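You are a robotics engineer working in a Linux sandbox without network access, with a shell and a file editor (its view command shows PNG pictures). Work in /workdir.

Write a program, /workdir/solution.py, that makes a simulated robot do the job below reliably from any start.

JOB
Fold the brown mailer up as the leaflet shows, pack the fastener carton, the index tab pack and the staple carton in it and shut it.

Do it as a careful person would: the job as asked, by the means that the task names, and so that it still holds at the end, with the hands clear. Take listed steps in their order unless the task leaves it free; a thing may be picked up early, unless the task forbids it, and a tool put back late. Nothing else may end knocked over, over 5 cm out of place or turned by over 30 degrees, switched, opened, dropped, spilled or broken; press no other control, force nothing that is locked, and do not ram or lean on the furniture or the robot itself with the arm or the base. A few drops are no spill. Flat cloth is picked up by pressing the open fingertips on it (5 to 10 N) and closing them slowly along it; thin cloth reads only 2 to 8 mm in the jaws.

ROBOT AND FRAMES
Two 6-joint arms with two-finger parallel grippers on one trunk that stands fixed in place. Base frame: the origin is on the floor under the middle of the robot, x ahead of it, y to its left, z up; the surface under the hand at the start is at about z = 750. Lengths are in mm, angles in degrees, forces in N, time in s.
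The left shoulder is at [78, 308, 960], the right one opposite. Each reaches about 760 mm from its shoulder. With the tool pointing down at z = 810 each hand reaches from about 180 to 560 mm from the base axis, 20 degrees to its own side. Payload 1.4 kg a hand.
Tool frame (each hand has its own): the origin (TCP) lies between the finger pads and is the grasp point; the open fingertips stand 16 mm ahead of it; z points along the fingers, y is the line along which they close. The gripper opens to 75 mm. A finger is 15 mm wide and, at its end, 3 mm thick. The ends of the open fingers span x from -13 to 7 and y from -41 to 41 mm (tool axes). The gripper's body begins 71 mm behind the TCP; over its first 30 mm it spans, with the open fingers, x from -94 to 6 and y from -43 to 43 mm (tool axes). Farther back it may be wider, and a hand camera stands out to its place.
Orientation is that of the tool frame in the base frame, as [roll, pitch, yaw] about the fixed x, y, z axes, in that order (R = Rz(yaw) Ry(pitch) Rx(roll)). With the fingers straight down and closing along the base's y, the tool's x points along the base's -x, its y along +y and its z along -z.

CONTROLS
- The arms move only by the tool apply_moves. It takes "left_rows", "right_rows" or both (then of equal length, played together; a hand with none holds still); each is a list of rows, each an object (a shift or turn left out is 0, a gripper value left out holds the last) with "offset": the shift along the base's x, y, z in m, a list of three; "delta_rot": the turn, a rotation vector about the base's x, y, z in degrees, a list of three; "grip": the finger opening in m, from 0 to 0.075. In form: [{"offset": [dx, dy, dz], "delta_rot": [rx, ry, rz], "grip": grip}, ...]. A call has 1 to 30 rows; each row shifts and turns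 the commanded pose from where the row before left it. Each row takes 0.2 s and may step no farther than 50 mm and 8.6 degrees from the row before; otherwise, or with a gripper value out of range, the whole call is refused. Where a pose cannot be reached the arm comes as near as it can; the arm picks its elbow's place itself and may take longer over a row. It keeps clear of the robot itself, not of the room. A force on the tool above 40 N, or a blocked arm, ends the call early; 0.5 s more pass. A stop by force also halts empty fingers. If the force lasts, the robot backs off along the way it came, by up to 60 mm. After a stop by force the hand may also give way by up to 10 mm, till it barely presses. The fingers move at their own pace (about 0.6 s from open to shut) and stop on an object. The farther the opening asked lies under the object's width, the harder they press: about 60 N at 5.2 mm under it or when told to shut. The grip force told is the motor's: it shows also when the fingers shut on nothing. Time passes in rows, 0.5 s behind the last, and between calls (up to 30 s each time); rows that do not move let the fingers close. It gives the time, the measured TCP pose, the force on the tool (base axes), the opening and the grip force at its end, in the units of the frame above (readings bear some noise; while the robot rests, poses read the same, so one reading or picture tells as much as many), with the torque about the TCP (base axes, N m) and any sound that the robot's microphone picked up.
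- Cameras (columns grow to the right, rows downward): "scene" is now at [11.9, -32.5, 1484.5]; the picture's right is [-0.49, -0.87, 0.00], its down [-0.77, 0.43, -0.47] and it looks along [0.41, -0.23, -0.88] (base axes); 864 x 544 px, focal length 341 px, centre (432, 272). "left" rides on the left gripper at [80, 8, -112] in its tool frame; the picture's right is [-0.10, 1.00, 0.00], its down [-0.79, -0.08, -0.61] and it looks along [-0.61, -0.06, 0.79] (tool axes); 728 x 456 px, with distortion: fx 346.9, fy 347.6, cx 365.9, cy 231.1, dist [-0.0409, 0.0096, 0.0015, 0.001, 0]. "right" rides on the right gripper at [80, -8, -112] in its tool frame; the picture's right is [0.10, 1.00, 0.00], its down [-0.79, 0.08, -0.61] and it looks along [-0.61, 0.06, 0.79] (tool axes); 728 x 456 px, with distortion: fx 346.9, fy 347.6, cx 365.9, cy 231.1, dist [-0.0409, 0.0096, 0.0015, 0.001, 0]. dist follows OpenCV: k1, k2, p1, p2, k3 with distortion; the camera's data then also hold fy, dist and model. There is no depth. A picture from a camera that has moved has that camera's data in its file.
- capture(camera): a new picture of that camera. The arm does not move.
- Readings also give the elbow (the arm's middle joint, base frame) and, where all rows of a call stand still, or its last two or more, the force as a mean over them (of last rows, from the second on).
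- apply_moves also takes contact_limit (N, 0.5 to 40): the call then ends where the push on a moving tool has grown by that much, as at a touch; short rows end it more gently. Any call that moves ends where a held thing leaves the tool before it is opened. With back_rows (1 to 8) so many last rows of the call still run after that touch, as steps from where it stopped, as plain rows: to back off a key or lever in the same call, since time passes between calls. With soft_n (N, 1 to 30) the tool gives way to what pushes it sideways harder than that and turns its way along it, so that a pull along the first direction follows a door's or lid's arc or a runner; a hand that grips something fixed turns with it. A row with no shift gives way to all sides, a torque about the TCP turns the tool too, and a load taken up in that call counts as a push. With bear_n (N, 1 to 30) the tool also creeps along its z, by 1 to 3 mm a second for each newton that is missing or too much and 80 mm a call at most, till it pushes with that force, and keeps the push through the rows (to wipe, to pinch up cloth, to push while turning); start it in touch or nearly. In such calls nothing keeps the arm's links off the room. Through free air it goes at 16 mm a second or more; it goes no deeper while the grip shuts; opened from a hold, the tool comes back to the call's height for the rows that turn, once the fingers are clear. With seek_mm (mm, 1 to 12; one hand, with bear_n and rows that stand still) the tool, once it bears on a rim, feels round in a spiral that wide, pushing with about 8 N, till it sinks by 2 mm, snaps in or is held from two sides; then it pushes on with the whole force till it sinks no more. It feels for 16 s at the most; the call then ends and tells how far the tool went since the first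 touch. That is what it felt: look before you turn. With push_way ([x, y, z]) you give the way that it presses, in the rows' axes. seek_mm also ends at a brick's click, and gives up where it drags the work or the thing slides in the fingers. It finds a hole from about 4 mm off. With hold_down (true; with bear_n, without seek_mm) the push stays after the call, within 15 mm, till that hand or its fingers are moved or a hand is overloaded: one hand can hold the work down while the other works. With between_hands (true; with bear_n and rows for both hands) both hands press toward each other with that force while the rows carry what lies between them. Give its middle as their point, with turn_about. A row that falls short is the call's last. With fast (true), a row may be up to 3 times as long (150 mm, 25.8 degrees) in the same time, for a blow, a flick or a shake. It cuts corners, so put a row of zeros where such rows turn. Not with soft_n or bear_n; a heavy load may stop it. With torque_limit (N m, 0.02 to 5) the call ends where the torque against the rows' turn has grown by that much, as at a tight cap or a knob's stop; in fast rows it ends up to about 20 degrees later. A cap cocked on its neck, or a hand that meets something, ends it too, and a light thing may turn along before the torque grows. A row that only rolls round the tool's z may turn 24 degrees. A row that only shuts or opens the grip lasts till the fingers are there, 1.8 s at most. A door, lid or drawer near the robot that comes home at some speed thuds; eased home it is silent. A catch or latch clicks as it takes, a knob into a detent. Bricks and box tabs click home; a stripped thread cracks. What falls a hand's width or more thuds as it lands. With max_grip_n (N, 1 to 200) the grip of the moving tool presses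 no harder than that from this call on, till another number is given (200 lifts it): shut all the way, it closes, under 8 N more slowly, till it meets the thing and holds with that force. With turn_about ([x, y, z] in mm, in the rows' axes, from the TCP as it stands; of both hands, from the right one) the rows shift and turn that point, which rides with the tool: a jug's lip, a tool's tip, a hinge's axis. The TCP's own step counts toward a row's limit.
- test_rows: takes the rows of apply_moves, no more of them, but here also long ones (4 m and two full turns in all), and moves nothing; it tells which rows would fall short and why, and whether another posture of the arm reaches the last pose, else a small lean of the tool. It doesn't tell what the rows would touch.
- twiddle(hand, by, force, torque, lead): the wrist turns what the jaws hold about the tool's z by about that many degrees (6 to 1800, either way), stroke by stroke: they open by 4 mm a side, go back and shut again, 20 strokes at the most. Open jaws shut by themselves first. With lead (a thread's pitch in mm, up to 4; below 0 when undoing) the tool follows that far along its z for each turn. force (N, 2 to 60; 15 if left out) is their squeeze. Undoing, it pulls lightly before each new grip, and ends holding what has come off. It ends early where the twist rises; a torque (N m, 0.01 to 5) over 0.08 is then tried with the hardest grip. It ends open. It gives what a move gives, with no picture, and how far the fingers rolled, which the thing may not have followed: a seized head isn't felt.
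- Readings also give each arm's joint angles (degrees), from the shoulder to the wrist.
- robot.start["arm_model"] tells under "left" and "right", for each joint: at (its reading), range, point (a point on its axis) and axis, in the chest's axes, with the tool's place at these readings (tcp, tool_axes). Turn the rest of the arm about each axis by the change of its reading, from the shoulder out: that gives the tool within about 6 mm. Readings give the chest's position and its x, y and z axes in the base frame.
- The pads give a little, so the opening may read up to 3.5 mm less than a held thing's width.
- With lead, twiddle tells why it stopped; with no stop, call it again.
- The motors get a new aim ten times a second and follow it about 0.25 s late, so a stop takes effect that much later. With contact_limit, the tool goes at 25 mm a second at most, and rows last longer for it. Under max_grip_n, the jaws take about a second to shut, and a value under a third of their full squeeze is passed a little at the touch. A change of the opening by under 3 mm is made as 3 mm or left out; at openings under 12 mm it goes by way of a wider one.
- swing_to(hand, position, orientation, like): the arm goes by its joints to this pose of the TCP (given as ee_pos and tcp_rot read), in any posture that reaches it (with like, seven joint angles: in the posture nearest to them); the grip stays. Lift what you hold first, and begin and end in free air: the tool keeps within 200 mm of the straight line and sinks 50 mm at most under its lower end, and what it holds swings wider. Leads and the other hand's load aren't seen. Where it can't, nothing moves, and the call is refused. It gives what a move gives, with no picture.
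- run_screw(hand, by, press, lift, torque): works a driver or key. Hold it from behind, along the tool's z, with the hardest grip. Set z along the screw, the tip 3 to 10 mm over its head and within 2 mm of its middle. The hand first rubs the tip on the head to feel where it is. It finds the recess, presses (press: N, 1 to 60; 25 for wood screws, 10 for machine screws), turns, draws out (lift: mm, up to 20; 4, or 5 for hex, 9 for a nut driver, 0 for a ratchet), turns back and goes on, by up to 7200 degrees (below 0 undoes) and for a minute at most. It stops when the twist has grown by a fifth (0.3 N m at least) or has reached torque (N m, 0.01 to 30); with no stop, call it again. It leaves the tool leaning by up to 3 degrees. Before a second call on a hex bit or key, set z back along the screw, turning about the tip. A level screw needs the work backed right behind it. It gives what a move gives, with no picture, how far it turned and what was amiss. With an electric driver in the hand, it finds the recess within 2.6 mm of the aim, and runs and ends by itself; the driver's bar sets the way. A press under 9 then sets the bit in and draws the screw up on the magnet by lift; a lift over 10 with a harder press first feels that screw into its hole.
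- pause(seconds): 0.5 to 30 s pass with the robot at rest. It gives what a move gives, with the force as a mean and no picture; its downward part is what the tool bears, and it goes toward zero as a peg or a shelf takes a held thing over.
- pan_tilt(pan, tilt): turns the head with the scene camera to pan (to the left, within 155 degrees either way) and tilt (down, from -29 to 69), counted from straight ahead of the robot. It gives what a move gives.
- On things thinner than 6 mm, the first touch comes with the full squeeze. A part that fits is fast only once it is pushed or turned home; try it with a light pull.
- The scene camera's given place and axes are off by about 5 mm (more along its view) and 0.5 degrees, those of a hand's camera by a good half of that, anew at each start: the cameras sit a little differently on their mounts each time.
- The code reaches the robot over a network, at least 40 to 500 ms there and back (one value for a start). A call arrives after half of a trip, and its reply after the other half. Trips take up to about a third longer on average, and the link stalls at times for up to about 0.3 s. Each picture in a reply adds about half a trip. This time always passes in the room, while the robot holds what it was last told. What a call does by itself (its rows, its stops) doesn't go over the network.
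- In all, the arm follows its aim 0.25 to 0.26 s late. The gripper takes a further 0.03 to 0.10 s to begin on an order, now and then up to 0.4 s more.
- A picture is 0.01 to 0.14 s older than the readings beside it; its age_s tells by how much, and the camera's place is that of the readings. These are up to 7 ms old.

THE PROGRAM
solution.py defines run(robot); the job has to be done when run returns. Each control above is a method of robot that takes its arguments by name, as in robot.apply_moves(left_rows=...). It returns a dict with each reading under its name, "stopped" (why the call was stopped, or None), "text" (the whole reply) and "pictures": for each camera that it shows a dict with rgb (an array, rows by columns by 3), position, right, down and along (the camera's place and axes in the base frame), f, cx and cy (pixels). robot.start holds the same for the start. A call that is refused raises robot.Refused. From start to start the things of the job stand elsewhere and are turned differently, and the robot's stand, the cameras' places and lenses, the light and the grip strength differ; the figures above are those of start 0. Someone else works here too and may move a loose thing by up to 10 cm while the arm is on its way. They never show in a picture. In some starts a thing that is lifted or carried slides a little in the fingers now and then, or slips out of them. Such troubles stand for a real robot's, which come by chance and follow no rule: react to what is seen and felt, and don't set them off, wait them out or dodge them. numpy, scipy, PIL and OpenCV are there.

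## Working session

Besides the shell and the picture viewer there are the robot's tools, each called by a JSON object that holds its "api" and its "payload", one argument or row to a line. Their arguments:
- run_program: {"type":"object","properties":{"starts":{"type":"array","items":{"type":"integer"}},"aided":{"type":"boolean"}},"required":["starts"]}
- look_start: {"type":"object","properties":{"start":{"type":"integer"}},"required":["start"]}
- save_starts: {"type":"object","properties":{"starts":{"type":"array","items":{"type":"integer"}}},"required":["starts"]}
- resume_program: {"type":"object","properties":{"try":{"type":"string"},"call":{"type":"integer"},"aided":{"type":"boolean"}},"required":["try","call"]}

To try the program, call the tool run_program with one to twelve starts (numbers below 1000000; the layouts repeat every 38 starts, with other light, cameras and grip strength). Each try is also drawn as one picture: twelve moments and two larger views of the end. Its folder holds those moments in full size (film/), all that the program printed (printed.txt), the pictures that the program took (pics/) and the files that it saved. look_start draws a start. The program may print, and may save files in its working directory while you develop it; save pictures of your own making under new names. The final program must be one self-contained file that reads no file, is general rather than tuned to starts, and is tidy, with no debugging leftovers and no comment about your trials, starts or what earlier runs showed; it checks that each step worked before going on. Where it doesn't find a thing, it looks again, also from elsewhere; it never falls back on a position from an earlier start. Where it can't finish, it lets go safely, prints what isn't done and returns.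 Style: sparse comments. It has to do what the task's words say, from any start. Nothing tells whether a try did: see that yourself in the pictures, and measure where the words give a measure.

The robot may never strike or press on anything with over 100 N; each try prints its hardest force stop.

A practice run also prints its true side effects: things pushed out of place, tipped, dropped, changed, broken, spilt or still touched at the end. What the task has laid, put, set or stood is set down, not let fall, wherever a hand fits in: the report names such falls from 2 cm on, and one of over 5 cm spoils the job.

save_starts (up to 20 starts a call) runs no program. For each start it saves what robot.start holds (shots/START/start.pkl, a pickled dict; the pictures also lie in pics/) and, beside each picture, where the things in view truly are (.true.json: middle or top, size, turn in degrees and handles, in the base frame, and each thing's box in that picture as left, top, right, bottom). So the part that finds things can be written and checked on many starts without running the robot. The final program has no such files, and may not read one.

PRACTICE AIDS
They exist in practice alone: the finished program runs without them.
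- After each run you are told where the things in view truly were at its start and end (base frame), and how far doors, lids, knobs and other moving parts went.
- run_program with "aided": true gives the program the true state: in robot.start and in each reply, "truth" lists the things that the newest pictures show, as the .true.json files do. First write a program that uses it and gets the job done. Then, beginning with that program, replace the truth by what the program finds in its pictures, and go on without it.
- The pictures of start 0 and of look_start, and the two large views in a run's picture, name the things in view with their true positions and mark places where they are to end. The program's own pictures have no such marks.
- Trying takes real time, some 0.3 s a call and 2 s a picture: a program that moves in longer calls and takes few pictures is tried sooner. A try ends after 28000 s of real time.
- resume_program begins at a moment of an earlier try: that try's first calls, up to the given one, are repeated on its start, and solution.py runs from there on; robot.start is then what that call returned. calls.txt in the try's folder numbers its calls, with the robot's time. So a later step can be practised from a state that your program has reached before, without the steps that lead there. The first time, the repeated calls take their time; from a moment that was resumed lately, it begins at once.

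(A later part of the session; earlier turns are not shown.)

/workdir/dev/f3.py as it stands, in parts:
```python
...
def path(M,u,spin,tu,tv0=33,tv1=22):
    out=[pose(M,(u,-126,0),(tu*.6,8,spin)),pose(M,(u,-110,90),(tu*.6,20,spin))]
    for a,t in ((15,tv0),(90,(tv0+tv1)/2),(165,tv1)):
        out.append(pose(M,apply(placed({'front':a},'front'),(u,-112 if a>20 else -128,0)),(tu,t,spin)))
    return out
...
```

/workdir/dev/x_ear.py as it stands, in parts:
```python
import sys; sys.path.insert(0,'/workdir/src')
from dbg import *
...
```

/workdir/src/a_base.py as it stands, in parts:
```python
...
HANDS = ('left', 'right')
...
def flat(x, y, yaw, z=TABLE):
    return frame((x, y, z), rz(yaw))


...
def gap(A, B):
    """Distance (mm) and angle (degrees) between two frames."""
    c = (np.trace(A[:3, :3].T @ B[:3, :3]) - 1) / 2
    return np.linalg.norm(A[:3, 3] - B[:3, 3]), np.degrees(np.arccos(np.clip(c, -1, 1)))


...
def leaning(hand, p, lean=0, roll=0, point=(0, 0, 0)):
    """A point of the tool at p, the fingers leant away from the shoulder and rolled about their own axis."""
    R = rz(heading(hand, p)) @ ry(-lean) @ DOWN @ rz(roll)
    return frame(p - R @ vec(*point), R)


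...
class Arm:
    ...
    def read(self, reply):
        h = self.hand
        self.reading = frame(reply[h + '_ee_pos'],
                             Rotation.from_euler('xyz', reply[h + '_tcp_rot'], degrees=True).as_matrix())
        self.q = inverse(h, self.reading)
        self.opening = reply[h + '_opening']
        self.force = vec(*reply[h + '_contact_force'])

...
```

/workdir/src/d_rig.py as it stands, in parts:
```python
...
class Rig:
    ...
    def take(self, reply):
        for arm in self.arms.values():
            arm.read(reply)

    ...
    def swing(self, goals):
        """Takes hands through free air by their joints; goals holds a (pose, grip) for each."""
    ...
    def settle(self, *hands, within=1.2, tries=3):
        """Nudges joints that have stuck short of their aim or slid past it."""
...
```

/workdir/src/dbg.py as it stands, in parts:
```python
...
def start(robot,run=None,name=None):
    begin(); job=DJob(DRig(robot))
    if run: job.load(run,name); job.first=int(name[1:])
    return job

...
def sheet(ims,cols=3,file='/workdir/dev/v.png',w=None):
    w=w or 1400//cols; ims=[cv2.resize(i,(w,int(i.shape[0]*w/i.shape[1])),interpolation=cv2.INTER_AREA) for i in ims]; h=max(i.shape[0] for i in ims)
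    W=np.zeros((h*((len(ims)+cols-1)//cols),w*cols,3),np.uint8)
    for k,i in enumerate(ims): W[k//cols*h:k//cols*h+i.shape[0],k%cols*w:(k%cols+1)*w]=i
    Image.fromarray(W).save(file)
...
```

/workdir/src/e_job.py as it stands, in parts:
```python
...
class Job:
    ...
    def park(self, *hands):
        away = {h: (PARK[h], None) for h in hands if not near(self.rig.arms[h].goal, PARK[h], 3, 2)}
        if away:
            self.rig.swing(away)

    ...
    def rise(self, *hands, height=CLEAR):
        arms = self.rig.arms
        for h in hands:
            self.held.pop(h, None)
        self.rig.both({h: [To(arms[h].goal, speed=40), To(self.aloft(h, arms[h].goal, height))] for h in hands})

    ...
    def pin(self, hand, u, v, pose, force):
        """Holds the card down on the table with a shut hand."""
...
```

{"api": "resume_program", "payload": {
  "try": "084_start222",
  "call": 81
}}

```text
start 222: the program ran to its end; ended at 188 s after 1 calls; force stops 0; side effects: mailer is still touched; mailer front is still touched; mailer right front ear is still touched; picture: runs/087_start222/film.png
truly, at the start (base frame, mm): brown mailer middle [364.0, -225.0, 751.0], turned -77.0 degrees; fastener carton middle [340.0, 140.0, 766.0], turned -93.0 degrees; brown mailer inside top [368.0, -224.0, 753.0], turned -77.0 degrees; index tab pack middle [425.0, 140.0, 766.0], turned -90.0 degrees; staple carton middle [510.0, 140.0, 766.0], turned -87.0 degrees; goods board middle [425.0, 140.0, 754.0], turned -90.0 degrees; brown mailer left inner wall middle [320.0, -26.0, 751.0], turned to 0.0 degrees (shut 90.0, open 0.0); brown mailer left wall top middle [328.0, -63.0, 751.0], turned to 0.0 degrees (shut 90.0, open 0.0); brown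 mailer left front ear middle [251.0, -131.0, 751.0], turned to -0.0 degrees (shut 90.0, open 0.0); brown mailer front wall middle [275.0, -244.0, 751.0], turned to 0.0 degrees (shut 90.0, open 0.0); brown mailer left outer wall middle [337.0, -100.0, 751.0], turned to -0.0 degrees (shut 90.0, open 0.0); brown mailer left back ear middle [428.0, -92.0, 751.0], turned to 0.0 degrees (shut 90.0, open 0.0); brown mailer back wall middle [454.0, -205.0, 751.0], turned to -0.0 degrees (shut 90.0, open 0.0); brown mailer right front ear middle [301.0, -357.0, 751.0], turned to -0.0 degrees (shut 90.0, open 0.0); stationery drawer middle [364.0, 150.0, 637.0], slid to 0.0 (shut 0.0, open 270.0); brown mailer right outer wall middle [392.0, -349.0, 751.0], turned to -0.0 degrees (shut 90.0, open 0.0)
truly, at the end (base frame, mm): brown mailer middle [405.0, -229.0, 751.0], turned -49.0 degrees; fastener carton middle [340.0, 140.0, 766.0], turned -93.0 degrees; brown mailer inside top [408.0, -226.0, 753.0], turned -49.0 degrees; index tab pack middle [425.0, 140.0, 766.0], turned -90.0 degrees; staple carton middle [510.0, 140.0, 766.0], turned -87.0 degrees; brown mailer right front ear middle [447.0, -333.0, 784.0], turned to -50.4 degrees (shut 90.0, open 0.0); brown mailer back wall middle [474.0, -169.0, 758.0], turned to 10.2 degrees (shut 90.0, open 0.0); brown mailer front wall middle [384.0, -246.0, 766.0], turned to 154.1 degrees (shut 90.0, open 0.0); brown mailer right outer wall middle [488.0, -326.0, 752.0], turned to 0.0 degrees (shut 90.0, open 0.0); brown mailer left back ear middle [397.0, -83.0, 757.0], turned to 0.1 degrees (shut 90.0, open 0.0); brown mailer left outer wall middle [321.0, -132.0, 751.0], turned to 0.0 degrees (shut 90.0, open 0.0); brown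 mailer left front ear middle [308.0, -174.0, 785.0], turned to -55.3 degrees (shut 90.0, open 0.0); brown mailer right back ear middle [548.0, -258.0, 757.0], turned to 0.0 degrees (shut 90.0, open 0.0); brown mailer right wall top middle [513.0, -355.0, 752.0], turned to -0.0 degrees (shut 90.0, open 0.0); brown mailer left wall top middle [296.0, -104.0, 752.0], turned to 0.0 degrees (shut 90.0, open 0.0); brown mailer right inner wall middle [537.0, -383.0, 752.0], turned to 0.0 degrees (shut 90.0, open 0.0)
truly, parts that move: brown mailer left inner wall turns from 90 (shut) to 0 (open) degrees: 0 at the start, 0 to 0 on the way, 0 at the end; brown mailer left wall top turns from 90 (shut) to 0 (open) degrees: 0 at the start, 0 to 0 on the way, 0 at the end; brown mailer left front ear turns from 90 (shut) to 0 (open) degrees: -0 at the start, -55.3 to -0 on the way, -55.3 at the end; brown mailer front wall turns from 90 (shut) to 0 (open) degrees: 0 at the start, 0 to 154.1 on the way, 154.1 at the end; brown mailer left outer wall turns from 90 (shut) to 0 (open) degrees: -0 at the start, -0 to 3.6 on the way, 0 at the end; brown mailer left back ear turns from 90 (shut) to 0 (open) degrees: 0 at the start, 0 to 0.1 on the way, 0.1 at the end; brown mailer back wall turns from 90 (shut) to 0 (open) degrees: -0 at the start, -0 to 36.7 on the way, 10.2 at the end; brown mailer right front ear turns from 90 (shut) to 0 (open) degrees: -0 at the start, -50.4 to -0 on the way, -50.4 at the end
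None
time_s: 186.4
left_ee_pos: [400.8, -161.9, 756.2]
left_tcp_rot: [-158.3, 8.1, -149.2]
left_contact_force: [-2.3, 2.8, 24.0]
left_mean force: [-1.59, 2.8, 24.95]
left_ft_torque: [-0.18, -0.11, 0.05]
left_opening: 0.0
left_grip_force: 36.2
left_joint angles: [50.5, 62.7, 0.0, 63.8, 30.9, 94.2, 78.9]
left_elbow: [222.0, 104.0, 1081.0]
right_ee_pos: [444.5, -275.4, 793.3]
right_tcp_rot: [160.2, -11.2, 132.5]
right_contact_force: [-7.7, -4.1, 14.8]
right_mean force: [-8.27, -3.88, 14.52]
right_ft_torque: [-0.3, 0.24, -0.02]
right_opening: 39.8
right_grip_force: 1.5
right_joint angles: [-9.8, 40.2, 0.0, 100.0, 36.0, 67.7, 40.4]
right_elbow: [248.0, -332.1, 1162.1]
chest position: [-0.6, 0.2, 960.2]
chest axes: [[1.0, 0.0, 0.0007], [0.0, 1.0, -0.0003], [-0.0007, 0.0003, 1.0]]
head pan, tilt: [-15.1, 60.0]
time_s: 187.5
left_ee_pos: [400.9, -161.9, 756.2]
left_tcp_rot: [-158.3, 8.1, -149.2]
left_contact_force: [-1.1, 2.4, 25.0]
left_mean force: [-1.22, 2.8, 24.57]
left_ft_torque: [-0.22, -0.1, 0.06]
left_opening: 0.0
left_grip_force: 36.9
left_joint angles: [50.5, 62.7, 0.0, 63.8, 30.9, 94.2, 78.9]
left_elbow: [222.0, 104.0, 1081.0]
right_ee_pos: [444.6, -275.4, 793.3]
right_tcp_rot: [160.2, -11.1, 132.5]
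right_contact_force: [-8.8, -2.5, 14.6]
right_mean force: [-8.49, -3.66, 14.74]
right_ft_torque: [-0.33, 0.22, -0.05]
right_opening: 39.8
right_grip_force: 1.4
right_joint angles: [-9.8, 40.2, 0.0, 99.9, 36.0, 67.7, 40.4]
right_elbow: [248.0, -332.1, 1162.1]
chest position: [-0.6, 0.2, 960.2]
chest axes: [[1.0, 0.0, 0.0007], [0.0, 1.0, -0.0003], [-0.0007, 0.0003, 1.0]]
head pan, tilt: [-15.1, 60.0]
```

```bash
cd /workdir && cp old/solution_084.py solution.py; cut -c1-250 runs/087*/printed.txt
```

```text
None
time_s: 186.4
left_ee_pos: [400.8, -161.9, 756.2]
left_tcp_rot: [-158.3, 8.1, -149.2]
left_contact_force: [-2.3, 2.8, 24.0]
left_mean force: [-1.59, 2.8, 24.95]
left_ft_torque: [-0.18, -0.11, 0.05]
left_opening: 0.0
left_grip_force: 36.2
left_joint angles: [50.5, 62.7, 0.0, 63.8, 30.9, 94.2, 78.9]
left_elbow: [222.0, 104.0, 1081.0]
right_ee_pos: [444.5, -275.4, 793.3]
right_tcp_rot: [160.2, -11.2, 132.5]
right_contact_force: [-7.7, -4.1, 14.8]
right_mean force: [-8.27, -3.88, 14.52]
right_ft_torque: [-0.3, 0.24, -0.02]
right_opening: 39.8
right_grip_force: 1.5
right_joint angles: [-9.8, 40.2, 0.0, 100.0, 36.0, 67.7, 40.4]
right_elbow: [248.0, -332.1, 1162.1]
chest position: [-0.6, 0.2, 960.2]
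chest axes: [[1.0, 0.0, 0.0007], [0.0, 1.0, -0.0003], [-0.0007, 0.0003, 1.0]]
head pan, tilt: [-15.1, 60.0]
time_s: 187.5
left_ee_pos: [400.9, -161.9, 756.2]
left_tcp_rot: [-158.3, 8.1, -149.2]
left_contact_force: [-1.1, 2.4, 25.0]
left_mean force: [-1.22, 2.8, 24.57]
left_ft_torque: [-0.22, -0.1, 0.06]
left_opening: 0.0
left_grip_force: 36.9
left_joint angles: [50.5, 62.7, 0.0, 63.8, 30.9, 94.2, 78.9]
left_elbow: [222.0, 104.0, 1081.0]
right_ee_pos: [444.6, -275.4, 793.3]
right_tcp_rot: [160.2, -11.1, 132.5]
right_contact_force: [-8.8, -2.5, 14.6]
right_mean force: [-8.49, -3.66, 14.74]
right_ft_torque: [-0.33, 0.22, -0.05]
right_opening: 39.8
right_grip_force: 1.4
right_joint angles: [-9.8, 40.2, 0.0, 99.9, 36.0, 67.7, 40.4]
right_elbow: [248.0, -332.1, 1162.1]
chest position: [-0.6, 0.2, 960.2]
chest axes: [[1.0, 0.0, 0.0007], [0.0, 1.0, -0.0003], [-0.0007, 0.0003, 1.0]]
head pan, tilt: [-15.1, 60.0]
```

```bash
cd /workdir && cat > solution.py <<'E'
def run(robot):
    print(robot.start['stopped']); print(robot.start['text'])
E
python3 - <<'E'
import sys; sys.path.insert(0,'/workdir/src')
from dbg import *
import glob
a=sorted(glob.glob('/workdir/runs/085_start222/pics/*_scene.png')); print([os.path.basename(x) for x in a])
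ims=[]
for f in [f'/workdir/runs/084_start222/pics/{k:03d}_scene.png' for k in (54,79,111,166)]+[x for x in a if int(os.path.basename(x)[:3])>50][1:6]:
    im=np.array(Image.open(f).convert('RGB'))[130:330,560:760]; im=cv2.resize(im,None,fx=2,fy=2); cv2.putText(im,f[14:17]+' '+os.path.basename(f)[:3],(5,25),0,.8,(255,0,0),2)
    for g in range(0,400,50): im[g,:]=(0,255,0); im[:,g]=(0,255,0)
    ims.append(im)
sheet(ims,5,w=300)
E
```

```text
['000_scene.png', '004_scene.png', '030_scene.png', '031_scene.png', '052_scene.png', '054_scene.png', '079_scene.png', '083_scene.png', '095_scene.png', '112_scene.png', '115_scene.png', '116_scene.png', '128_scene.png', '146_scene.png']
```

View /workdir/dev/v.png

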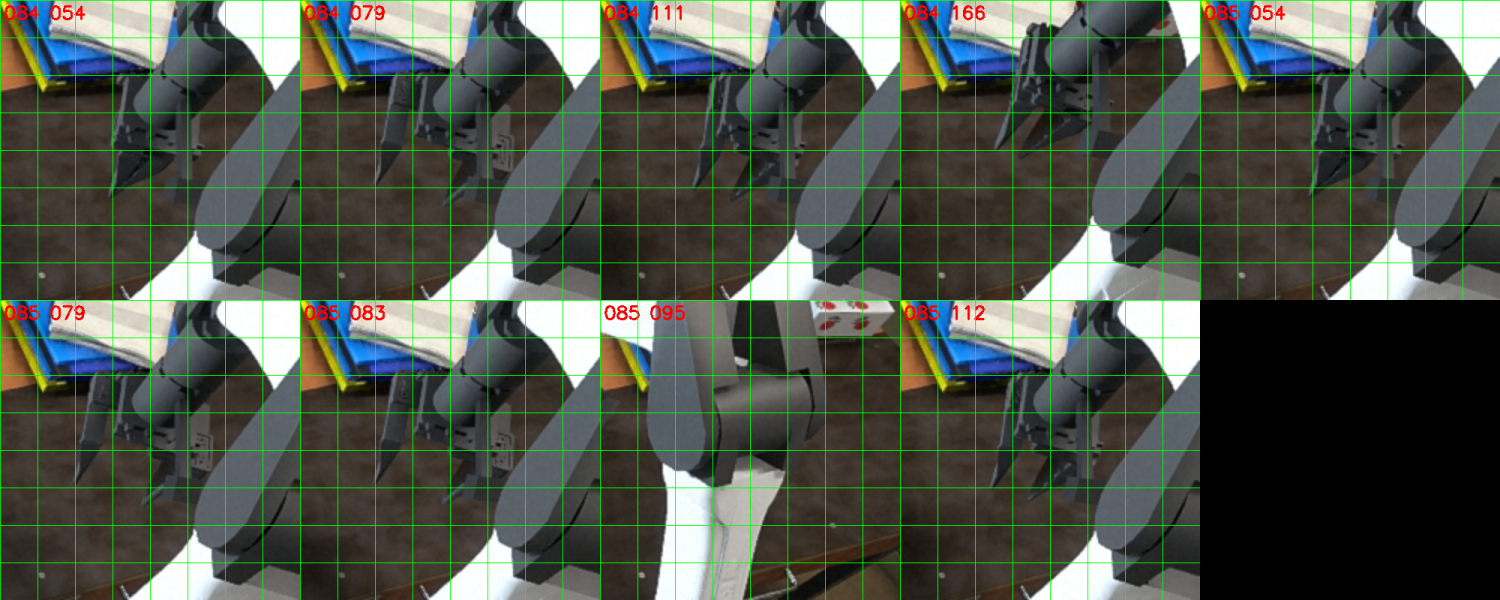

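{"api": "resume_program", "payload": {
  "try": "084_start222",
  "call": 96
}}

```text
start 222: the program ran to its end; ended at 219 s after 0 calls; force stops 0; side effects: mailer is still touched; picture: runs/088_start222/film.png
truly, at the start (base frame, mm): brown mailer middle [364.0, -225.0, 751.0], turned -77.0 degrees; fastener carton middle [340.0, 140.0, 766.0], turned -93.0 degrees; brown mailer inside top [368.0, -224.0, 753.0], turned -77.0 degrees; index tab pack middle [425.0, 140.0, 766.0], turned -90.0 degrees; staple carton middle [510.0, 140.0, 766.0], turned -87.0 degrees; goods board middle [425.0, 140.0, 754.0], turned -90.0 degrees; brown mailer left inner wall middle [320.0, -26.0, 751.0], turned to 0.0 degrees (shut 90.0, open 0.0); brown mailer left wall top middle [328.0, -63.0, 751.0], turned to 0.0 degrees (shut 90.0, open 0.0); brown mailer left front ear middle [251.0, -131.0, 751.0], turned to -0.0 degrees (shut 90.0, open 0.0); brown mailer front wall middle [275.0, -244.0, 751.0], turned to 0.0 degrees (shut 90.0, open 0.0); brown mailer left outer wall middle [337.0, -100.0, 751.0], turned to -0.0 degrees (shut 90.0, open 0.0); brown mailer left back ear middle [428.0, -92.0, 751.0], turned to 0.0 degrees (shut 90.0, open 0.0); brown mailer back wall middle [454.0, -205.0, 751.0], turned to -0.0 degrees (shut 90.0, open 0.0); brown mailer right front ear middle [301.0, -357.0, 751.0], turned to -0.0 degrees (shut 90.0, open 0.0); stationery drawer middle [364.0, 150.0, 637.0], slid to 0.0 (shut 0.0, open 270.0); brown mailer right outer wall middle [392.0, -349.0, 751.0], turned to -0.0 degrees (shut 90.0, open 0.0)
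truly, at the end (base frame, mm): brown mailer middle [405.0, -229.0, 751.0], turned -49.0 degrees; fastener carton middle [340.0, 140.0, 766.0], turned -93.0 degrees; brown mailer inside top [408.0, -227.0, 753.0], turned -49.0 degrees; staple carton middle [510.0, 140.0, 766.0], turned -87.0 degrees; brown mailer left back ear middle [397.0, -83.0, 758.0], turned to 0.1 degrees (shut 90.0, open 0.0); brown mailer right outer wall middle [488.0, -326.0, 752.0], turned to 0.0 degrees (shut 90.0, open 0.0); brown mailer back wall middle [474.0, -169.0, 758.0], turned to 11.3 degrees (shut 90.0, open 0.0); brown mailer right back ear middle [548.0, -258.0, 758.0], turned to 0.0 degrees (shut 90.0, open 0.0); brown mailer left lid wing middle [471.0, -30.0, 776.0], turned to 0.1 degrees (shut 90.0, open 0.0); brown mailer front wall middle [362.0, -266.0, 786.0], turned to 90.9 degrees (shut 90.0, open 0.0); brown mailer left wall top middle [296.0, -104.0, 752.0], turned to -0.0 degrees (shut 90.0, open 0.0); brown mailer left inner wall middle [272.0, -75.0, 752.0], turned to -0.0 degrees (shut 90.0, open 0.0); brown mailer right front ear middle [427.0, -359.0, 785.0], turned to -26.8 degrees (shut 90.0, open 0.0); brown mailer left outer wall middle [321.0, -132.0, 752.0], turned to 0.0 degrees (shut 90.0, open 0.0); brown mailer right wall top middle [513.0, -355.0, 752.0], turned to -0.0 degrees (shut 90.0, open 0.0); brown mailer right inner wall middle [538.0, -383.0, 752.0], turned to 0.0 degrees (shut 90.0, open 0.0)
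truly, parts that move: brown mailer left inner wall turns from 90 (shut) to 0 (open) degrees: 0 at the start, 0 to 0 on the way, -0 at the end; brown mailer left wall top turns from 90 (shut) to 0 (open) degrees: 0 at the start, 0 to 0 on the way, -0 at the end; brown mailer left front ear turns from 90 (shut) to 0 (open) degrees: -0 at the start, -55.1 to -0 on the way, -29.4 at the end; brown mailer front wall turns from 90 (shut) to 0 (open) degrees: 0 at the start, 0 to 154.1 on the way, 90.9 at the end; brown mailer left outer wall turns from 90 (shut) to 0 (open) degrees: -0 at the start, -0 to -0 on the way, 0 at the end; brown mailer left back ear turns from 90 (shut) to 0 (open) degrees: 0 at the start, 0 to 0.1 on the way, 0.1 at the end; brown mailer back wall turns from 90 (shut) to 0 (open) degrees: -0 at the start, -0 to 11.3 on the way, 11.3 at the end; brown mailer right front ear turns from 90 (shut) to 0 (open) degrees: -0 at the start, -50.4 to -0 on the way, -26.8 at the end
None
time_s: 219.4
left_ee_pos: [375.9, -31.1, 761.0]
left_tcp_rot: [-151.2, 10.2, -146.8]
left_contact_force: [-4.9, 5.0, 4.9]
left_ft_torque: [-0.03, 0.04, 0.03]
left_opening: 0.0
left_grip_force: 36.7
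left_joint angles: [41.6, 38.0, 0.0, 115.4, -3.7, 91.3, 71.8]
left_elbow: [196.1, 179.1, 1167.9]
right_ee_pos: [456.7, -249.9, 766.3]
right_tcp_rot: [172.3, 1.7, 131.4]
right_contact_force: [0.5, -2.3, 17.7]
right_ft_torque: [0.07, 0.1, 0.03]
right_opening: 0.0
right_grip_force: 42.6
right_joint angles: [0.9, 41.6, 0.0, 99.1, 32.4, 86.3, 49.5]
right_elbow: [255.3, -297.0, 1157.2]
left joints allow a turn about the tool's z of: [200.0, -40.0]
chest position: [-0.2, 0.1, 960.1]
chest axes: [[1.0, 0.0, 0.0004], [0.0, 1.0, -0.0002], [-0.0004, 0.0002, 1.0]]
head pan, tilt: [-15.1, 60.0]
```

```bash
cd /workdir; python3 - <<'E'
import sys; sys.path.insert(0,'/workdir/src')
from dbg import *
import glob,json
for f in sorted(glob.glob('/workdir/runs/086_start222/pics/*.json'))[:3]: print(f, open(f).read()[:120])
E
```

```text
/workdir/runs/086_start222/pics/129_scene.json {"position": [20.1, -17.8, 1486.4], "right": [-0.2604, -0.9655, 0.0], "down": [-0.8361, 0.2255, -0.5001], "along": [0.48
/workdir/runs/086_start222/pics/130_left.json {"position": [273.9, -42.7, 843.7], "right": [-0.3374, 0.8357, -0.4333], "down": [0.4507, 0.5476, 0.705], "along": [0.82
/workdir/runs/086_start222/pics/131_scene.json {"position": [20.1, -17.8, 1486.4], "right": [-0.2604, -0.9655, 0.0], "down": [-0.8361, 0.2255, -0.5001], "along": [0.48
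```

{"api": "resume_program", "payload": {
  "try": "084_start222",
  "call": 100
}}

```text
start 222: the program ran to its end; ended at 224 s after 0 calls; force stops 0; side effects: mailer is still touched; picture: runs/089_start222/film.png
truly, at the start (base frame, mm): brown mailer middle [364.0, -225.0, 751.0], turned -77.0 degrees; fastener carton middle [340.0, 140.0, 766.0], turned -93.0 degrees; brown mailer inside top [368.0, -224.0, 753.0], turned -77.0 degrees; index tab pack middle [425.0, 140.0, 766.0], turned -90.0 degrees; staple carton middle [510.0, 140.0, 766.0], turned -87.0 degrees; goods board middle [425.0, 140.0, 754.0], turned -90.0 degrees; brown mailer left inner wall middle [320.0, -26.0, 751.0], turned to 0.0 degrees (shut 90.0, open 0.0); brown mailer left wall top middle [328.0, -63.0, 751.0], turned to 0.0 degrees (shut 90.0, open 0.0); brown mailer left front ear middle [251.0, -131.0, 751.0], turned to -0.0 degrees (shut 90.0, open 0.0); brown mailer front wall middle [275.0, -244.0, 751.0], turned to 0.0 degrees (shut 90.0, open 0.0); brown mailer left outer wall middle [337.0, -100.0, 751.0], turned to -0.0 degrees (shut 90.0, open 0.0); brown mailer left back ear middle [428.0, -92.0, 751.0], turned to 0.0 degrees (shut 90.0, open 0.0); brown mailer back wall middle [454.0, -205.0, 751.0], turned to -0.0 degrees (shut 90.0, open 0.0); brown mailer right front ear middle [301.0, -357.0, 751.0], turned to -0.0 degrees (shut 90.0, open 0.0); stationery drawer middle [364.0, 150.0, 637.0], slid to 0.0 (shut 0.0, open 270.0); brown mailer right outer wall middle [392.0, -349.0, 751.0], turned to -0.0 degrees (shut 90.0, open 0.0)
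truly, at the end (base frame, mm): brown mailer middle [407.0, -233.0, 751.0], turned -50.0 degrees; fastener carton middle [340.0, 140.0, 766.0], turned -93.0 degrees; brown mailer inside top [410.0, -231.0, 753.0], turned -50.0 degrees; index tab pack middle [425.0, 140.0, 766.0], turned -90.0 degrees; staple carton middle [510.0, 140.0, 766.0], turned -87.0 degrees; brown mailer left back ear middle [401.0, -87.0, 759.0], turned to 1.3 degrees (shut 90.0, open 0.0); brown mailer back wall middle [477.0, -174.0, 759.0], turned to 11.7 degrees (shut 90.0, open 0.0); brown mailer right outer wall middle [490.0, -331.0, 752.0], turned to 0.1 degrees (shut 90.0, open 0.0); brown mailer left lid wing middle [475.0, -35.0, 777.0], turned to 0.1 degrees (shut 90.0, open 0.0); brown mailer right back ear middle [550.0, -263.0, 758.0], turned to 0.0 degrees (shut 90.0, open 0.0); brown mailer front wall middle [363.0, -270.0, 786.0], turned to 90.8 degrees (shut 90.0, open 0.0); brown mailer left wall top middle [300.0, -107.0, 752.0], turned to -0.0 degrees (shut 90.0, open 0.0); brown mailer left outer wall middle [324.0, -136.0, 752.0], turned to 0.0 degrees (shut 90.0, open 0.0); brown mailer left inner wall middle [276.0, -78.0, 752.0], turned to -0.0 degrees (shut 90.0, open 0.0); brown mailer right front ear middle [428.0, -364.0, 785.0], turned to -26.8 degrees (shut 90.0, open 0.0); brown mailer right wall top middle [514.0, -360.0, 752.0], turned to -0.0 degrees (shut 90.0, open 0.0)
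truly, parts that move: brown mailer left inner wall turns from 90 (shut) to 0 (open) degrees: 0 at the start, 0 to 0 on the way, -0 at the end; brown mailer left wall top turns from 90 (shut) to 0 (open) degrees: 0 at the start, 0 to 0 on the way, -0 at the end; brown mailer left front ear turns from 90 (shut) to 0 (open) degrees: -0 at the start, -0 to -0 on the way, -0 at the end; brown mailer front wall turns from 90 (shut) to 0 (open) degrees: 0 at the start, 0 to 90.8 on the way, 90.8 at the end; brown mailer left outer wall turns from 90 (shut) to 0 (open) degrees: -0 at the start, -0 to -0 on the way, 0 at the end; brown mailer left back ear turns from 90 (shut) to 0 (open) degrees: 0 at the start, 0 to 1.3 on the way, 1.3 at the end; brown mailer back wall turns from 90 (shut) to 0 (open) degrees: -0 at the start, -0 to 11.7 on the way, 11.7 at the end; brown mailer right front ear turns from 90 (shut) to 0 (open) degrees: -0 at the start, -26.8 to -0 on the way, -26.8 at the end
None
time_s: 223.8
left_ee_pos: [385.2, -39.8, 763.5]
left_tcp_rot: [-152.6, 9.8, -146.9]
left_contact_force: [0.1, -0.9, -2.1]
left_ft_torque: [0.02, 0.01, 0.03]
left_opening: 0.0
left_grip_force: 0.0
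left_joint angles: [41.7, 39.8, 0.0, 110.0, 1.3, 91.5, 72.1]
left_elbow: [201.1, 174.1, 1162.9]
right_ee_pos: [458.5, -250.6, 770.1]
right_tcp_rot: [171.9, 1.9, 131.3]
right_contact_force: [0.0, -0.8, 0.8]
right_ft_torque: [0.03, 0.01, 0.0]
right_opening: 0.0
right_grip_force: 42.6
right_joint angles: [0.7, 41.1, 0.0, 98.9, 32.6, 86.2, 49.5]
right_elbow: [254.3, -298.0, 1159.2]
left joints allow a turn about the tool's z of: [200.0, -40.0]
chest position: [0.1, -0.1, 960.1]
chest axes: [[1.0, 0.0, 0.0], [0.0, 1.0, 0.0], [0.0, 0.0, 1.0]]
head pan, tilt: [-15.1, 60.0]
```

{"api": "resume_program", "payload": {
  "try": "084_start222",
  "call": 99
}}

```text
start 222: the program ran to its end; ended at 223 s after 0 calls; force stops 0; side effects: mailer is still touched; picture: runs/090_start222/film.png
truly, at the start (base frame, mm): brown mailer middle [364.0, -225.0, 751.0], turned -77.0 degrees; fastener carton middle [340.0, 140.0, 766.0], turned -93.0 degrees; brown mailer inside top [368.0, -224.0, 753.0], turned -77.0 degrees; index tab pack middle [425.0, 140.0, 766.0], turned -90.0 degrees; staple carton middle [510.0, 140.0, 766.0], turned -87.0 degrees; goods board middle [425.0, 140.0, 754.0], turned -90.0 degrees; brown mailer left inner wall middle [320.0, -26.0, 751.0], turned to 0.0 degrees (shut 90.0, open 0.0); brown mailer left wall top middle [328.0, -63.0, 751.0], turned to 0.0 degrees (shut 90.0, open 0.0); brown mailer left front ear middle [251.0, -131.0, 751.0], turned to -0.0 degrees (shut 90.0, open 0.0); brown mailer front wall middle [275.0, -244.0, 751.0], turned to 0.0 degrees (shut 90.0, open 0.0); brown mailer left outer wall middle [337.0, -100.0, 751.0], turned to -0.0 degrees (shut 90.0, open 0.0); brown mailer left back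 ear middle [428.0, -92.0, 751.0], turned to 0.0 degrees (shut 90.0, open 0.0); brown mailer back wall middle [454.0, -205.0, 751.0], turned to -0.0 degrees (shut 90.0, open 0.0); brown mailer right front ear middle [301.0, -357.0, 751.0], turned to -0.0 degrees (shut 90.0, open 0.0); stationery drawer middle [364.0, 150.0, 637.0], slid to 0.0 (shut 0.0, open 270.0); brown mailer right outer wall middle [392.0, -349.0, 751.0], turned to -0.0 degrees (shut 90.0, open 0.0)
truly, at the end (base frame, mm): brown mailer middle [407.0, -233.0, 751.0], turned -50.0 degrees; fastener carton middle [340.0, 140.0, 766.0], turned -93.0 degrees; brown mailer inside top [410.0, -231.0, 753.0], turned -50.0 degrees; index tab pack middle [425.0, 140.0, 766.0], turned -90.0 degrees; staple carton middle [510.0, 140.0, 766.0], turned -87.0 degrees; brown mailer left back ear middle [401.0, -87.0, 759.0], turned to 1.3 degrees (shut 90.0, open 0.0); brown mailer back wall middle [477.0, -174.0, 759.0], turned to 11.7 degrees (shut 90.0, open 0.0); brown mailer right outer wall middle [490.0, -331.0, 752.0], turned to 0.1 degrees (shut 90.0, open 0.0); brown mailer left lid wing middle [475.0, -35.0, 777.0], turned to 0.1 degrees (shut 90.0, open 0.0); brown mailer right back ear middle [550.0, -263.0, 758.0], turned to 0.0 degrees (shut 90.0, open 0.0); brown mailer front wall middle [363.0, -270.0, 786.0], turned to 90.8 degrees (shut 90.0, open 0.0); brown mailer left wall top middle [300.0, -107.0, 752.0], turned to -0.0 degrees (shut 90.0, open 0.0); brown mailer left outer wall middle [324.0, -136.0, 752.0], turned to 0.0 degrees (shut 90.0, open 0.0); brown mailer left inner wall middle [276.0, -78.0, 752.0], turned to -0.0 degrees (shut 90.0, open 0.0); brown mailer right front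 ear middle [428.0, -364.0, 785.0], turned to -26.8 degrees (shut 90.0, open 0.0); brown mailer right wall top middle [514.0, -360.0, 752.0], turned to -0.0 degrees (shut 90.0, open 0.0)
truly, parts that move: brown mailer left inner wall turns from 90 (shut) to 0 (open) degrees: 0 at the start, 0 to 0 on the way, -0 at the end; brown mailer left wall top turns from 90 (shut) to 0 (open) degrees: 0 at the start, 0 to 0 on the way, -0 at the end; brown mailer left front ear turns from 90 (shut) to 0 (open) degrees: -0 at the start, -0 to -0 on the way, -0 at the end; brown mailer front wall turns from 90 (shut) to 0 (open) degrees: 0 at the start, 0 to 90.9 on the way, 90.8 at the end; brown mailer left outer wall turns from 90 (shut) to 0 (open) degrees: -0 at the start, -0 to -0 on the way, 0 at the end; brown mailer left back ear turns from 90 (shut) to 0 (open) degrees: 0 at the start, 0 to 1.3 on the way, 1.3 at the end; brown mailer back wall turns from 90 (shut) to 0 (open) degrees: -0 at the start, -0 to 11.7 on the way, 11.7 at the end; brown mailer right front ear turns from 90 (shut) to 0 (open) degrees: -0 at the start, -26.8 to -0 on the way, -26.8 at the end
None
time_s: 223.0
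left_ee_pos: [385.0, -39.6, 763.1]
left_tcp_rot: [-152.7, 9.8, -146.9]
left_contact_force: [-0.1, -0.7, -1.7]
left_ft_torque: [-0.03, -0.03, 0.03]
left_opening: 0.0
left_grip_force: 0.0
left_joint angles: [41.7, 39.8, 0.0, 110.0, 1.4, 91.5, 72.0]
left_elbow: [201.1, 174.1, 1162.9]
right_ee_pos: [458.5, -250.6, 770.1]
right_tcp_rot: [171.9, 1.9, 131.3]
right_contact_force: [0.0, -0.6, 0.6]
right_ft_torque: [0.02, 0.01, 0.0]
right_opening: 0.0
right_grip_force: 42.6
right_joint angles: [0.7, 41.1, 0.0, 98.9, 32.6, 86.2, 49.5]
right_elbow: [254.3, -298.0, 1159.2]
left joints allow a turn about the tool's z of: [200.0, -40.0]
chest position: [0.1, -0.1, 960.1]
chest axes: [[1.0, 0.0, 0.0], [0.0, 1.0, 0.0], [0.0, 0.0, 1.0]]
head pan, tilt: [-15.1, 60.0]
```

{"api": "resume_program", "payload": {
  "try": "084_start222",
  "call": 98
}}

```text
start 222: the program ran to its end; ended at 222 s after 0 calls; force stops 0; side effects: mailer is still touched; picture: runs/091_start222/film.png
truly, at the start (base frame, mm): brown mailer middle [364.0, -225.0, 751.0], turned -77.0 degrees; fastener carton middle [340.0, 140.0, 766.0], turned -93.0 degrees; brown mailer inside top [368.0, -224.0, 753.0], turned -77.0 degrees; index tab pack middle [425.0, 140.0, 766.0], turned -90.0 degrees; staple carton middle [510.0, 140.0, 766.0], turned -87.0 degrees; goods board middle [425.0, 140.0, 754.0], turned -90.0 degrees; brown mailer left inner wall middle [320.0, -26.0, 751.0], turned to 0.0 degrees (shut 90.0, open 0.0); brown mailer left wall top middle [328.0, -63.0, 751.0], turned to 0.0 degrees (shut 90.0, open 0.0); brown mailer left front ear middle [251.0, -131.0, 751.0], turned to -0.0 degrees (shut 90.0, open 0.0); brown mailer front wall middle [275.0,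 -244.0, 751.0], turned to 0.0 degrees (shut 90.0, open 0.0); brown mailer left outer wall middle [337.0, -100.0, 751.0], turned to -0.0 degrees (shut 90.0, open 0.0); brown mailer left back ear middle [428.0, -92.0, 751.0], turned to 0.0 degrees (shut 90.0, open 0.0); brown mailer back wall middle [454.0, -205.0, 751.0], turned to -0.0 degrees (shut 90.0, open 0.0); brown mailer right front ear middle [301.0, -357.0, 751.0], turned to -0.0 degrees (shut 90.0, open 0.0); stationery drawer middle [364.0, 150.0, 637.0], slid to 0.0 (shut 0.0, open 270.0); brown mailer right outer wall middle [392.0, -349.0, 751.0], turned to -0.0 degrees (shut 90.0, open 0.0)
truly, at the end (base frame, mm): brown mailer middle [407.0, -233.0, 751.0], turned -50.0 degrees; fastener carton middle [340.0, 140.0, 766.0], turned -93.0 degrees; brown mailer inside top [410.0, -231.0, 753.0], turned -50.0 degrees; index tab pack middle [425.0, 140.0, 766.0], turned -90.0 degrees; staple carton middle [510.0, 140.0, 766.0], turned -87.0 degrees; brown mailer left back ear middle [401.0, -87.0, 759.0], turned to 1.3 degrees (shut 90.0, open 0.0); brown mailer back wall middle [477.0, -174.0, 759.0], turned to 11.7 degrees (shut 90.0, open 0.0); brown mailer right outer wall middle [490.0, -331.0, 752.0], turned to 0.1 degrees (shut 90.0, open 0.0); brown mailer left lid wing middle [475.0, -35.0, 777.0], turned to 0.1 degrees (shut 90.0, open 0.0); brown mailer right back ear middle [550.0, -263.0, 758.0], turned to 0.0 degrees (shut 90.0, open 0.0); brown mailer front wall middle [363.0, -270.0, 786.0], turned to 90.8 degrees (shut 90.0, open 0.0); brown mailer left wall top middle [300.0, -107.0, 752.0], turned to -0.0 degrees (shut 90.0, open 0.0); brown mailer left outer wall middle [324.0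, -136.0, 752.0], turned to 0.0 degrees (shut 90.0, open 0.0); brown mailer left inner wall middle [276.0, -78.0, 752.0], turned to -0.0 degrees (shut 90.0, open 0.0); brown mailer right front ear middle [428.0, -364.0, 785.0], turned to -26.8 degrees (shut 90.0, open 0.0); brown mailer right wall top middle [514.0, -360.0, 752.0], turned to -0.0 degrees (shut 90.0, open 0.0)
truly, parts that move: brown mailer left inner wall turns from 90 (shut) to 0 (open) degrees: 0 at the start, 0 to 0 on the way, -0 at the end; brown mailer left wall top turns from 90 (shut) to 0 (open) degrees: 0 at the start, 0 to 0 on the way, -0 at the end; brown mailer left front ear turns from 90 (shut) to 0 (open) degrees: -0 at the start, -0 to -0 on the way, -0 at the end; brown mailer front wall turns from 90 (shut) to 0 (open) degrees: 0 at the start, 0 to 90.9 on the way, 90.8 at the end; brown mailer left outer wall turns from 90 (shut) to 0 (open) degrees: -0 at the start, -0 to -0 on the way, 0 at the end; brown mailer left back ear turns from 90 (shut) to 0 (open) degrees: 0 at the start, 0 to 1.3 on the way, 1.3 at the end; brown mailer back wall turns from 90 (shut) to 0 (open) degrees: -0 at the start, -0 to 11.7 on the way, 11.7 at the end; brown mailer right front ear turns from 90 (shut) to 0 (open) degrees: -0 at the start, -26.8 to -0 on the way, -26.8 at the end
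None
time_s: 221.8
left_ee_pos: [378.2, -34.0, 762.2]
left_tcp_rot: [-154.3, 9.3, -147.3]
left_contact_force: [-5.3, 4.9, 1.2]
left_ft_torque: [-0.15, -0.13, 0.09]
left_opening: 0.0
left_grip_force: 36.7
left_joint angles: [41.7, 39.2, 0.0, 110.6, 3.0, 91.4, 71.9]
left_elbow: [199.1, 176.1, 1164.9]
right_ee_pos: [456.8, -250.0, 766.2]
right_tcp_rot: [172.3, 1.7, 131.4]
right_contact_force: [-1.0, -2.3, 23.1]
right_ft_torque: [0.0, 0.08, 0.0]
right_opening: 0.0
right_grip_force: 42.6
right_joint angles: [0.8, 41.6, 0.0, 99.1, 32.3, 86.3, 49.5]
right_elbow: [255.3, -297.0, 1157.2]
left joints allow a turn about the tool's z of: [200.0, -40.0]
chest position: [-0.4, 0.2, 960.1]
chest axes: [[1.0, 0.0, 0.0006], [0.0, 1.0, -0.0003], [-0.0006, 0.0003, 1.0]]
head pan, tilt: [-15.1, 60.0]
```

```bash
cd /workdir && cat > solution.py <<'E'
import sys; sys.path.insert(0,'/workdir/src')
from dbg import *
def run(robot):
    job=start(robot); rig=job.rig; L,R=rig.arms['left'],rig.arms['right']
    last={}
    call=rig.call
    def c(name,**a):
        r=call(name,**a); last.update(r); return r
    rig.call=c
    def show(t): print(t,last['time_s'],*[f'{h} {np.round(gap(a.pose,a.goal),1)} {a.miss} F{last[h+"_contact_force"]} g{last[h+"_grip_force"]} o{a.opening}' for h,a in rig.arms.items()])
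    def anchor(h):
        a=rig.arms[h]
        r=rig.call('swing_to',hand=h,position=a.command[:3,3].tolist(),orientation=Rotation.from_matrix(a.command[:3,:3]).as_euler('xyz',degrees=True).tolist(),like=list(last[h+'_joint angles'])); rig.take(r); print(r['stopped'])
    job.park(*HANDS); show('parked')
    job.M=flat(400,-100,-90); job.pin('left',-60,0,(10,6,0),14); show('pinned')
    P=leaning('right',(400,-300,880))
    for k in range(2):
        rig.swing({'right':(P,0)}); show('there'); job.park('right'); show('back')
    rig.take(rig.call('apply_moves',right_rows=[{'offset':[.008,-.006,.018],'delta_rot':[2,1,0]}])); show('drift')
    rig.swing({'right':(P,0)}); show('there'); anchor('right'); show('anchored'); rig.settle('right'); show('settled')
    for k in range(2):
        job.park('right'); show('back'); rig.swing({'right':(P,0)}); show('there')
    anchor('right'); show('anchored again')
    job.rise('left'); show('risen'); job.park(*HANDS); show('parked')
E
```

```text
(no output)
```

{"api": "run_program", "payload": {
  "starts": [222],
  "aided": true
}}

```text
start 222: the program ran to its end; ended at 50 s after 20 calls; force stops 0; side effects: none; picture: runs/092_start222/film.png
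truly, at the start (base frame, mm): brown mailer middle [364.0, -225.0, 751.0], turned -77.0 degrees; fastener carton middle [340.0, 140.0, 766.0], turned -93.0 degrees; brown mailer inside top [368.0, -224.0, 753.0], turned -77.0 degrees; index tab pack middle [425.0, 140.0, 766.0], turned -90.0 degrees; staple carton middle [510.0, 140.0, 766.0], turned -87.0 degrees; goods board middle [425.0, 140.0, 754.0], turned -90.0 degrees; brown mailer left inner wall middle [320.0, -26.0, 751.0], turned to 0.0 degrees (shut 90.0, open 0.0); brown mailer left wall top middle [328.0, -63.0, 751.0], turned to 0.0 degrees (shut 90.0, open 0.0); brown mailer left front ear middle [251.0, -131.0, 751.0], turned to -0.0 degrees (shut 90.0, open 0.0); brown mailer front wall middle [275.0, -244.0, 751.0], turned to 0.0 degrees (shut 90.0, open 0.0); brown mailer left outer wall middle [337.0, -100.0, 751.0], turned to -0.0 degrees (shut 90.0, open 0.0); brown mailer left back ear middle [428.0, -92.0, 751.0], turned to 0.0 degrees (shut 90.0, open 0.0); brown mailer back wall middle [454.0, -205.0, 751.0], turned to -0.0 degrees (shut 90.0, open 0.0); brown mailer right front ear middle [301.0, -357.0, 751.0], turned to -0.0 degrees (shut 90.0, open 0.0); stationery drawer middle [364.0, 150.0, 637.0], slid to 0.0 (shut 0.0, open 270.0); brown mailer right outer wall middle [392.0, -349.0, 751.0], turned to -0.0 degrees (shut 90.0, open 0.0)
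truly, at the end (base frame, mm): brown mailer middle [364.0, -225.0, 751.0], turned -77.0 degrees; fastener carton middle [340.0, 140.0, 766.0], turned -93.0 degrees; brown mailer inside top [368.0, -224.0, 753.0], turned -77.0 degrees; index tab pack middle [425.0, 140.0, 766.0], turned -90.0 degrees; staple carton middle [510.0, 140.0, 766.0], turned -87.0 degrees; brown mailer right front ear middle [301.0, -357.0, 751.0], turned to -0.0 degrees (shut 90.0, open 0.0); brown mailer right inner wall middle [408.0, -423.0, 751.0], turned to 0.0 degrees (shut 90.0, open 0.0); brown mailer right wall top middle [400.0, -386.0, 751.0], turned to 0.0 degrees (shut 90.0, open 0.0); brown mailer right outer wall middle [392.0, -349.0, 751.0], turned to -0.0 degrees (shut 90.0, open 0.0); brown mailer front wall middle [275.0, -244.0, 751.0], turned to 0.0 degrees (shut 90.0, open 0.0); brown mailer right back ear middle [478.0, -318.0, 751.0], turned to 0.0 degrees (shut 90.0, open 0.0); brown mailer left front ear middle [251.0, -131.0, 751.0], turned to -0.0 degrees (shut 90.0, open 0.0); brown mailer back wall middle [454.0, -205.0, 751.0], turned to -0.0 degrees (shut 90.0, open 0.0); cleaning drawer middle [363.0, -650.0, 637.0], slid to 0.0 (shut 0.0, open 270.0); brown mailer right lid wing middle [566.0, -290.0, 751.0], turned to 0.0 degrees (shut 90.0, open 0.0); brown mailer left outer wall middle [337.0, -100.0, 751.0], turned to -0.0 degrees (shut 90.0, open 0.0)
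truly, parts that move: brown mailer left inner wall turns from 90 (shut) to 0 (open) degrees: 0 at the start, 0 to 0 on the way, 0 at the end; brown mailer left wall top turns from 90 (shut) to 0 (open) degrees: 0 at the start, 0 to 0 on the way, 0 at the end; brown mailer left front ear turns from 90 (shut) to 0 (open) degrees: -0 at the start, -0 to -0 on the way, -0 at the end; brown mailer front wall turns from 90 (shut) to 0 (open) degrees: 0 at the start, 0 to 0 on the way, 0 at the end; brown mailer left outer wall turns from 90 (shut) to 0 (open) degrees: -0 at the start, -0 to -0 on the way, -0 at the end; brown mailer left back ear turns from 90 (shut) to 0 (open) degrees: 0 at the start, 0 to 0 on the way, 0 at the end; brown mailer back wall turns from 90 (shut) to 0 (open) degrees: -0 at the start, -0 to -0 on the way, -0 at the end; brown mailer right front ear turns from 90 (shut) to 0 (open) degrees: -0 at the start, -0 to -0 on the way, -0 at the end
```

```bash
cd /workdir && cp old/solution_084.py solution.py; cut -c1-250 runs/092*/out.txt runs/092*/printed.txt
```

```text
parked 4.2 left [3.6 0.8] [ 0.2 -0.2  0.2  0.1 -0.8  0.3] F[1.9, 2.0, 0.7] g0.0 o75.0 right [0.9 0.8] [-0.3 -0.4  0.2 -0.1 -0.5  0.2] F[3.3, -2.1, 0.9] g0.1 o75.0
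#3 12s pinned left: M=364,-225,751 -77 t0   L[-61.   -7.6  -1.9]o0
pinned 12.3 left [8.7 1.4] [-0.5 -0.2 -0.7 -0.3  0.3  0.2] F[-0.3, -0.3, 16.5] g39.6 o0.0 right [1.1 0.7] [-0.2 -0.3  0.1 -0.1 -0.5  0.2] F[2.9, -1.8, 0.9] g0.0 o75.0
there 15.1 left [8.7 1.4] [-0.5 -0.2 -0.7 -0.2  0.3  0.2] F[-1.0, -0.7, 18.8] g39.3 o0.0 right [0.9 0.6] [-0.2 -0.1 -0.   0.  -0.3  0.3] F[-4.3, -1.3, 0.3] g38.3 o0.0
back 17.9 left [8.7 1.4] [-0.5 -0.2 -0.7 -0.2  0.3  0.2] F[-2.3, 0.4, 18.9] g40.0 o0.0 right [3.  1.5] [ 0.  -0.  -0.1  0.  -0.6  1.3] F[2.7, -2.4, 1.9] g37.7 o0.0
there 20.7 left [8.7 1.4] [-0.5 -0.1 -0.8 -0.1  0.4  0.3] F[-0.5, -0.6, 18.1] g39.7 o0.0 right [1.  0.6] [-0.3 -0.2  0.1  0.  -0.3  0.2] F[-4.3, -0.9, -0.6] g37.8 o0.0
back 23.5 left [8.7 1.4] [-0.5 -0.1 -0.8 -0.1  0.4  0.3] F[-0.8, 0.2, 18.1] g39.2 o0.0 right [2.4 1.5] [-0.   0.1 -0.1  0.1 -0.5  1.4] F[2.8, -1.2, 0.7] g37.5 o0.0
drift 24.3 left [8.7 1.4] [-0.5 -0.1 -0.8 -0.1  0.4  0.3] F[-1.6, 0.0, 18.7] g40.0 o0.0 right [20.7  1.1] [ 0.4 -1.1  5.6 -4.6 -0.4  1.4] F[-1.8, 1.9, -0.9] g38.0 o0.0
there 27.0 left [8.7 1.4] [-0.5 -0.1 -0.8 -0.1  0.4  0.3] F[-1.1, -0.2, 19.1] g39.7 o0.0 right [21.   2.1] [ 1.1 -2.8  8.  -7.3 -0.1  1.5] F[-4.3, -0.3, -0.7] g37.9 o0.0
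None
anchored 27.9 left [8.7 1.4] [-0.5 -0.1 -0.8 -0.1  0.4  0.3] F[-0.7, 0.4, 17.6] g39.8 o0.0 right [8.1 2.2] [ 0.1 -2.7  2.1 -1.1 -0.3  1.4] F[3.8, -0.5, 0.2] g38.0 o0.0
settled 30.8 left [8.7 1.4] [-0.5 -0.1 -0.8 -0.1  0.4  0.3] F[-0.4, -0.9, 18.8] g40.0 o0.0 right [1.4 0.4] [-0.2 -0.   0.2  0.  -0.1 -0.5] F[-5.2, 0.6, -0.6] g38.3 o0.0
back 33.6 left [8.7 1.4] [-0.5 -0.1 -0.8 -0.1  0.4  0.3] F[-0.9, 1.5, 19.2] g39.3 o0.0 right [0.5 0.6] [-0.1  0.1 -0.   0.1 -0.4 -0.5] F[3.0, -1.9, 0.7] g37.9 o0.0
there 36.4 left [8.7 1.4] [-0.5 -0.1 -0.8 -0.1  0.4  0.3] F[-0.1, -0.3, 18.3] g39.1 o0.0 right [1.7 1.5] [-0.1  0.  -0.1 -0.  -0.  -1.6] F[-4.9, -0.3, -0.5] g37.3 o0.0
back 39.2 left [8.7 1.4] [-0.5 -0.1 -0.8 -0.1  0.4  0.3] F[-1.5, -0.5, 18.7] g39.5 o0.0 right [1.7 0.7] [ 0.2  0.1 -0.2  0.2 -0.3 -0.4] F[3.1, -1.4, 1.2] g38.1 o0.0
there 42.0 left [8.7 1.4] [-0.5 -0.1 -0.8 -0.1  0.4  0.4] F[-0.9, 0.5, 18.9] g39.4 o0.0 right [1.9 1.4] [-0.1  0.1 -0.4  0.3 -0.1 -1.5] F[-3.8, -0.5, 0.4] g38.2 o0.0
None
anchored again 42.7 left [8.7 1.4] [-0.5 -0.1 -0.8 -0.1  0.4  0.4] F[-1.2, 1.2, 18.9] g38.9 o0.0 right [1.7 1.5] [-0.1  0.2 -0.2  0.4 -0.  -1.5] F[-4.1, -0.6, -0.1] g37.9 o0.0
risen 45.3 left [5.8 1.2] [-0.2  0.3  0.4  0.1  0.5  0.5] F[-0.2, -0.3, -2.0] g39.9 o0.0 right [2.  1.5] [-0.1  0.1 -0.1  0.3 -0.1 -1.6] F[-4.7, -0.6, -0.3] g38.2 o0.0
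parked 50.1 left [1.5 0.3] [-0.  -0.   0.3 -0.4 -0.2 -0.2] F[2.6, 2.7, 0.9] g39.9 o0.0 right [0.9 0.7] [-0.  -0.2  0.1 -0.1 -0.4 -0.4] F[3.3, -1.7, 0.4] g38.5 o0.0
```

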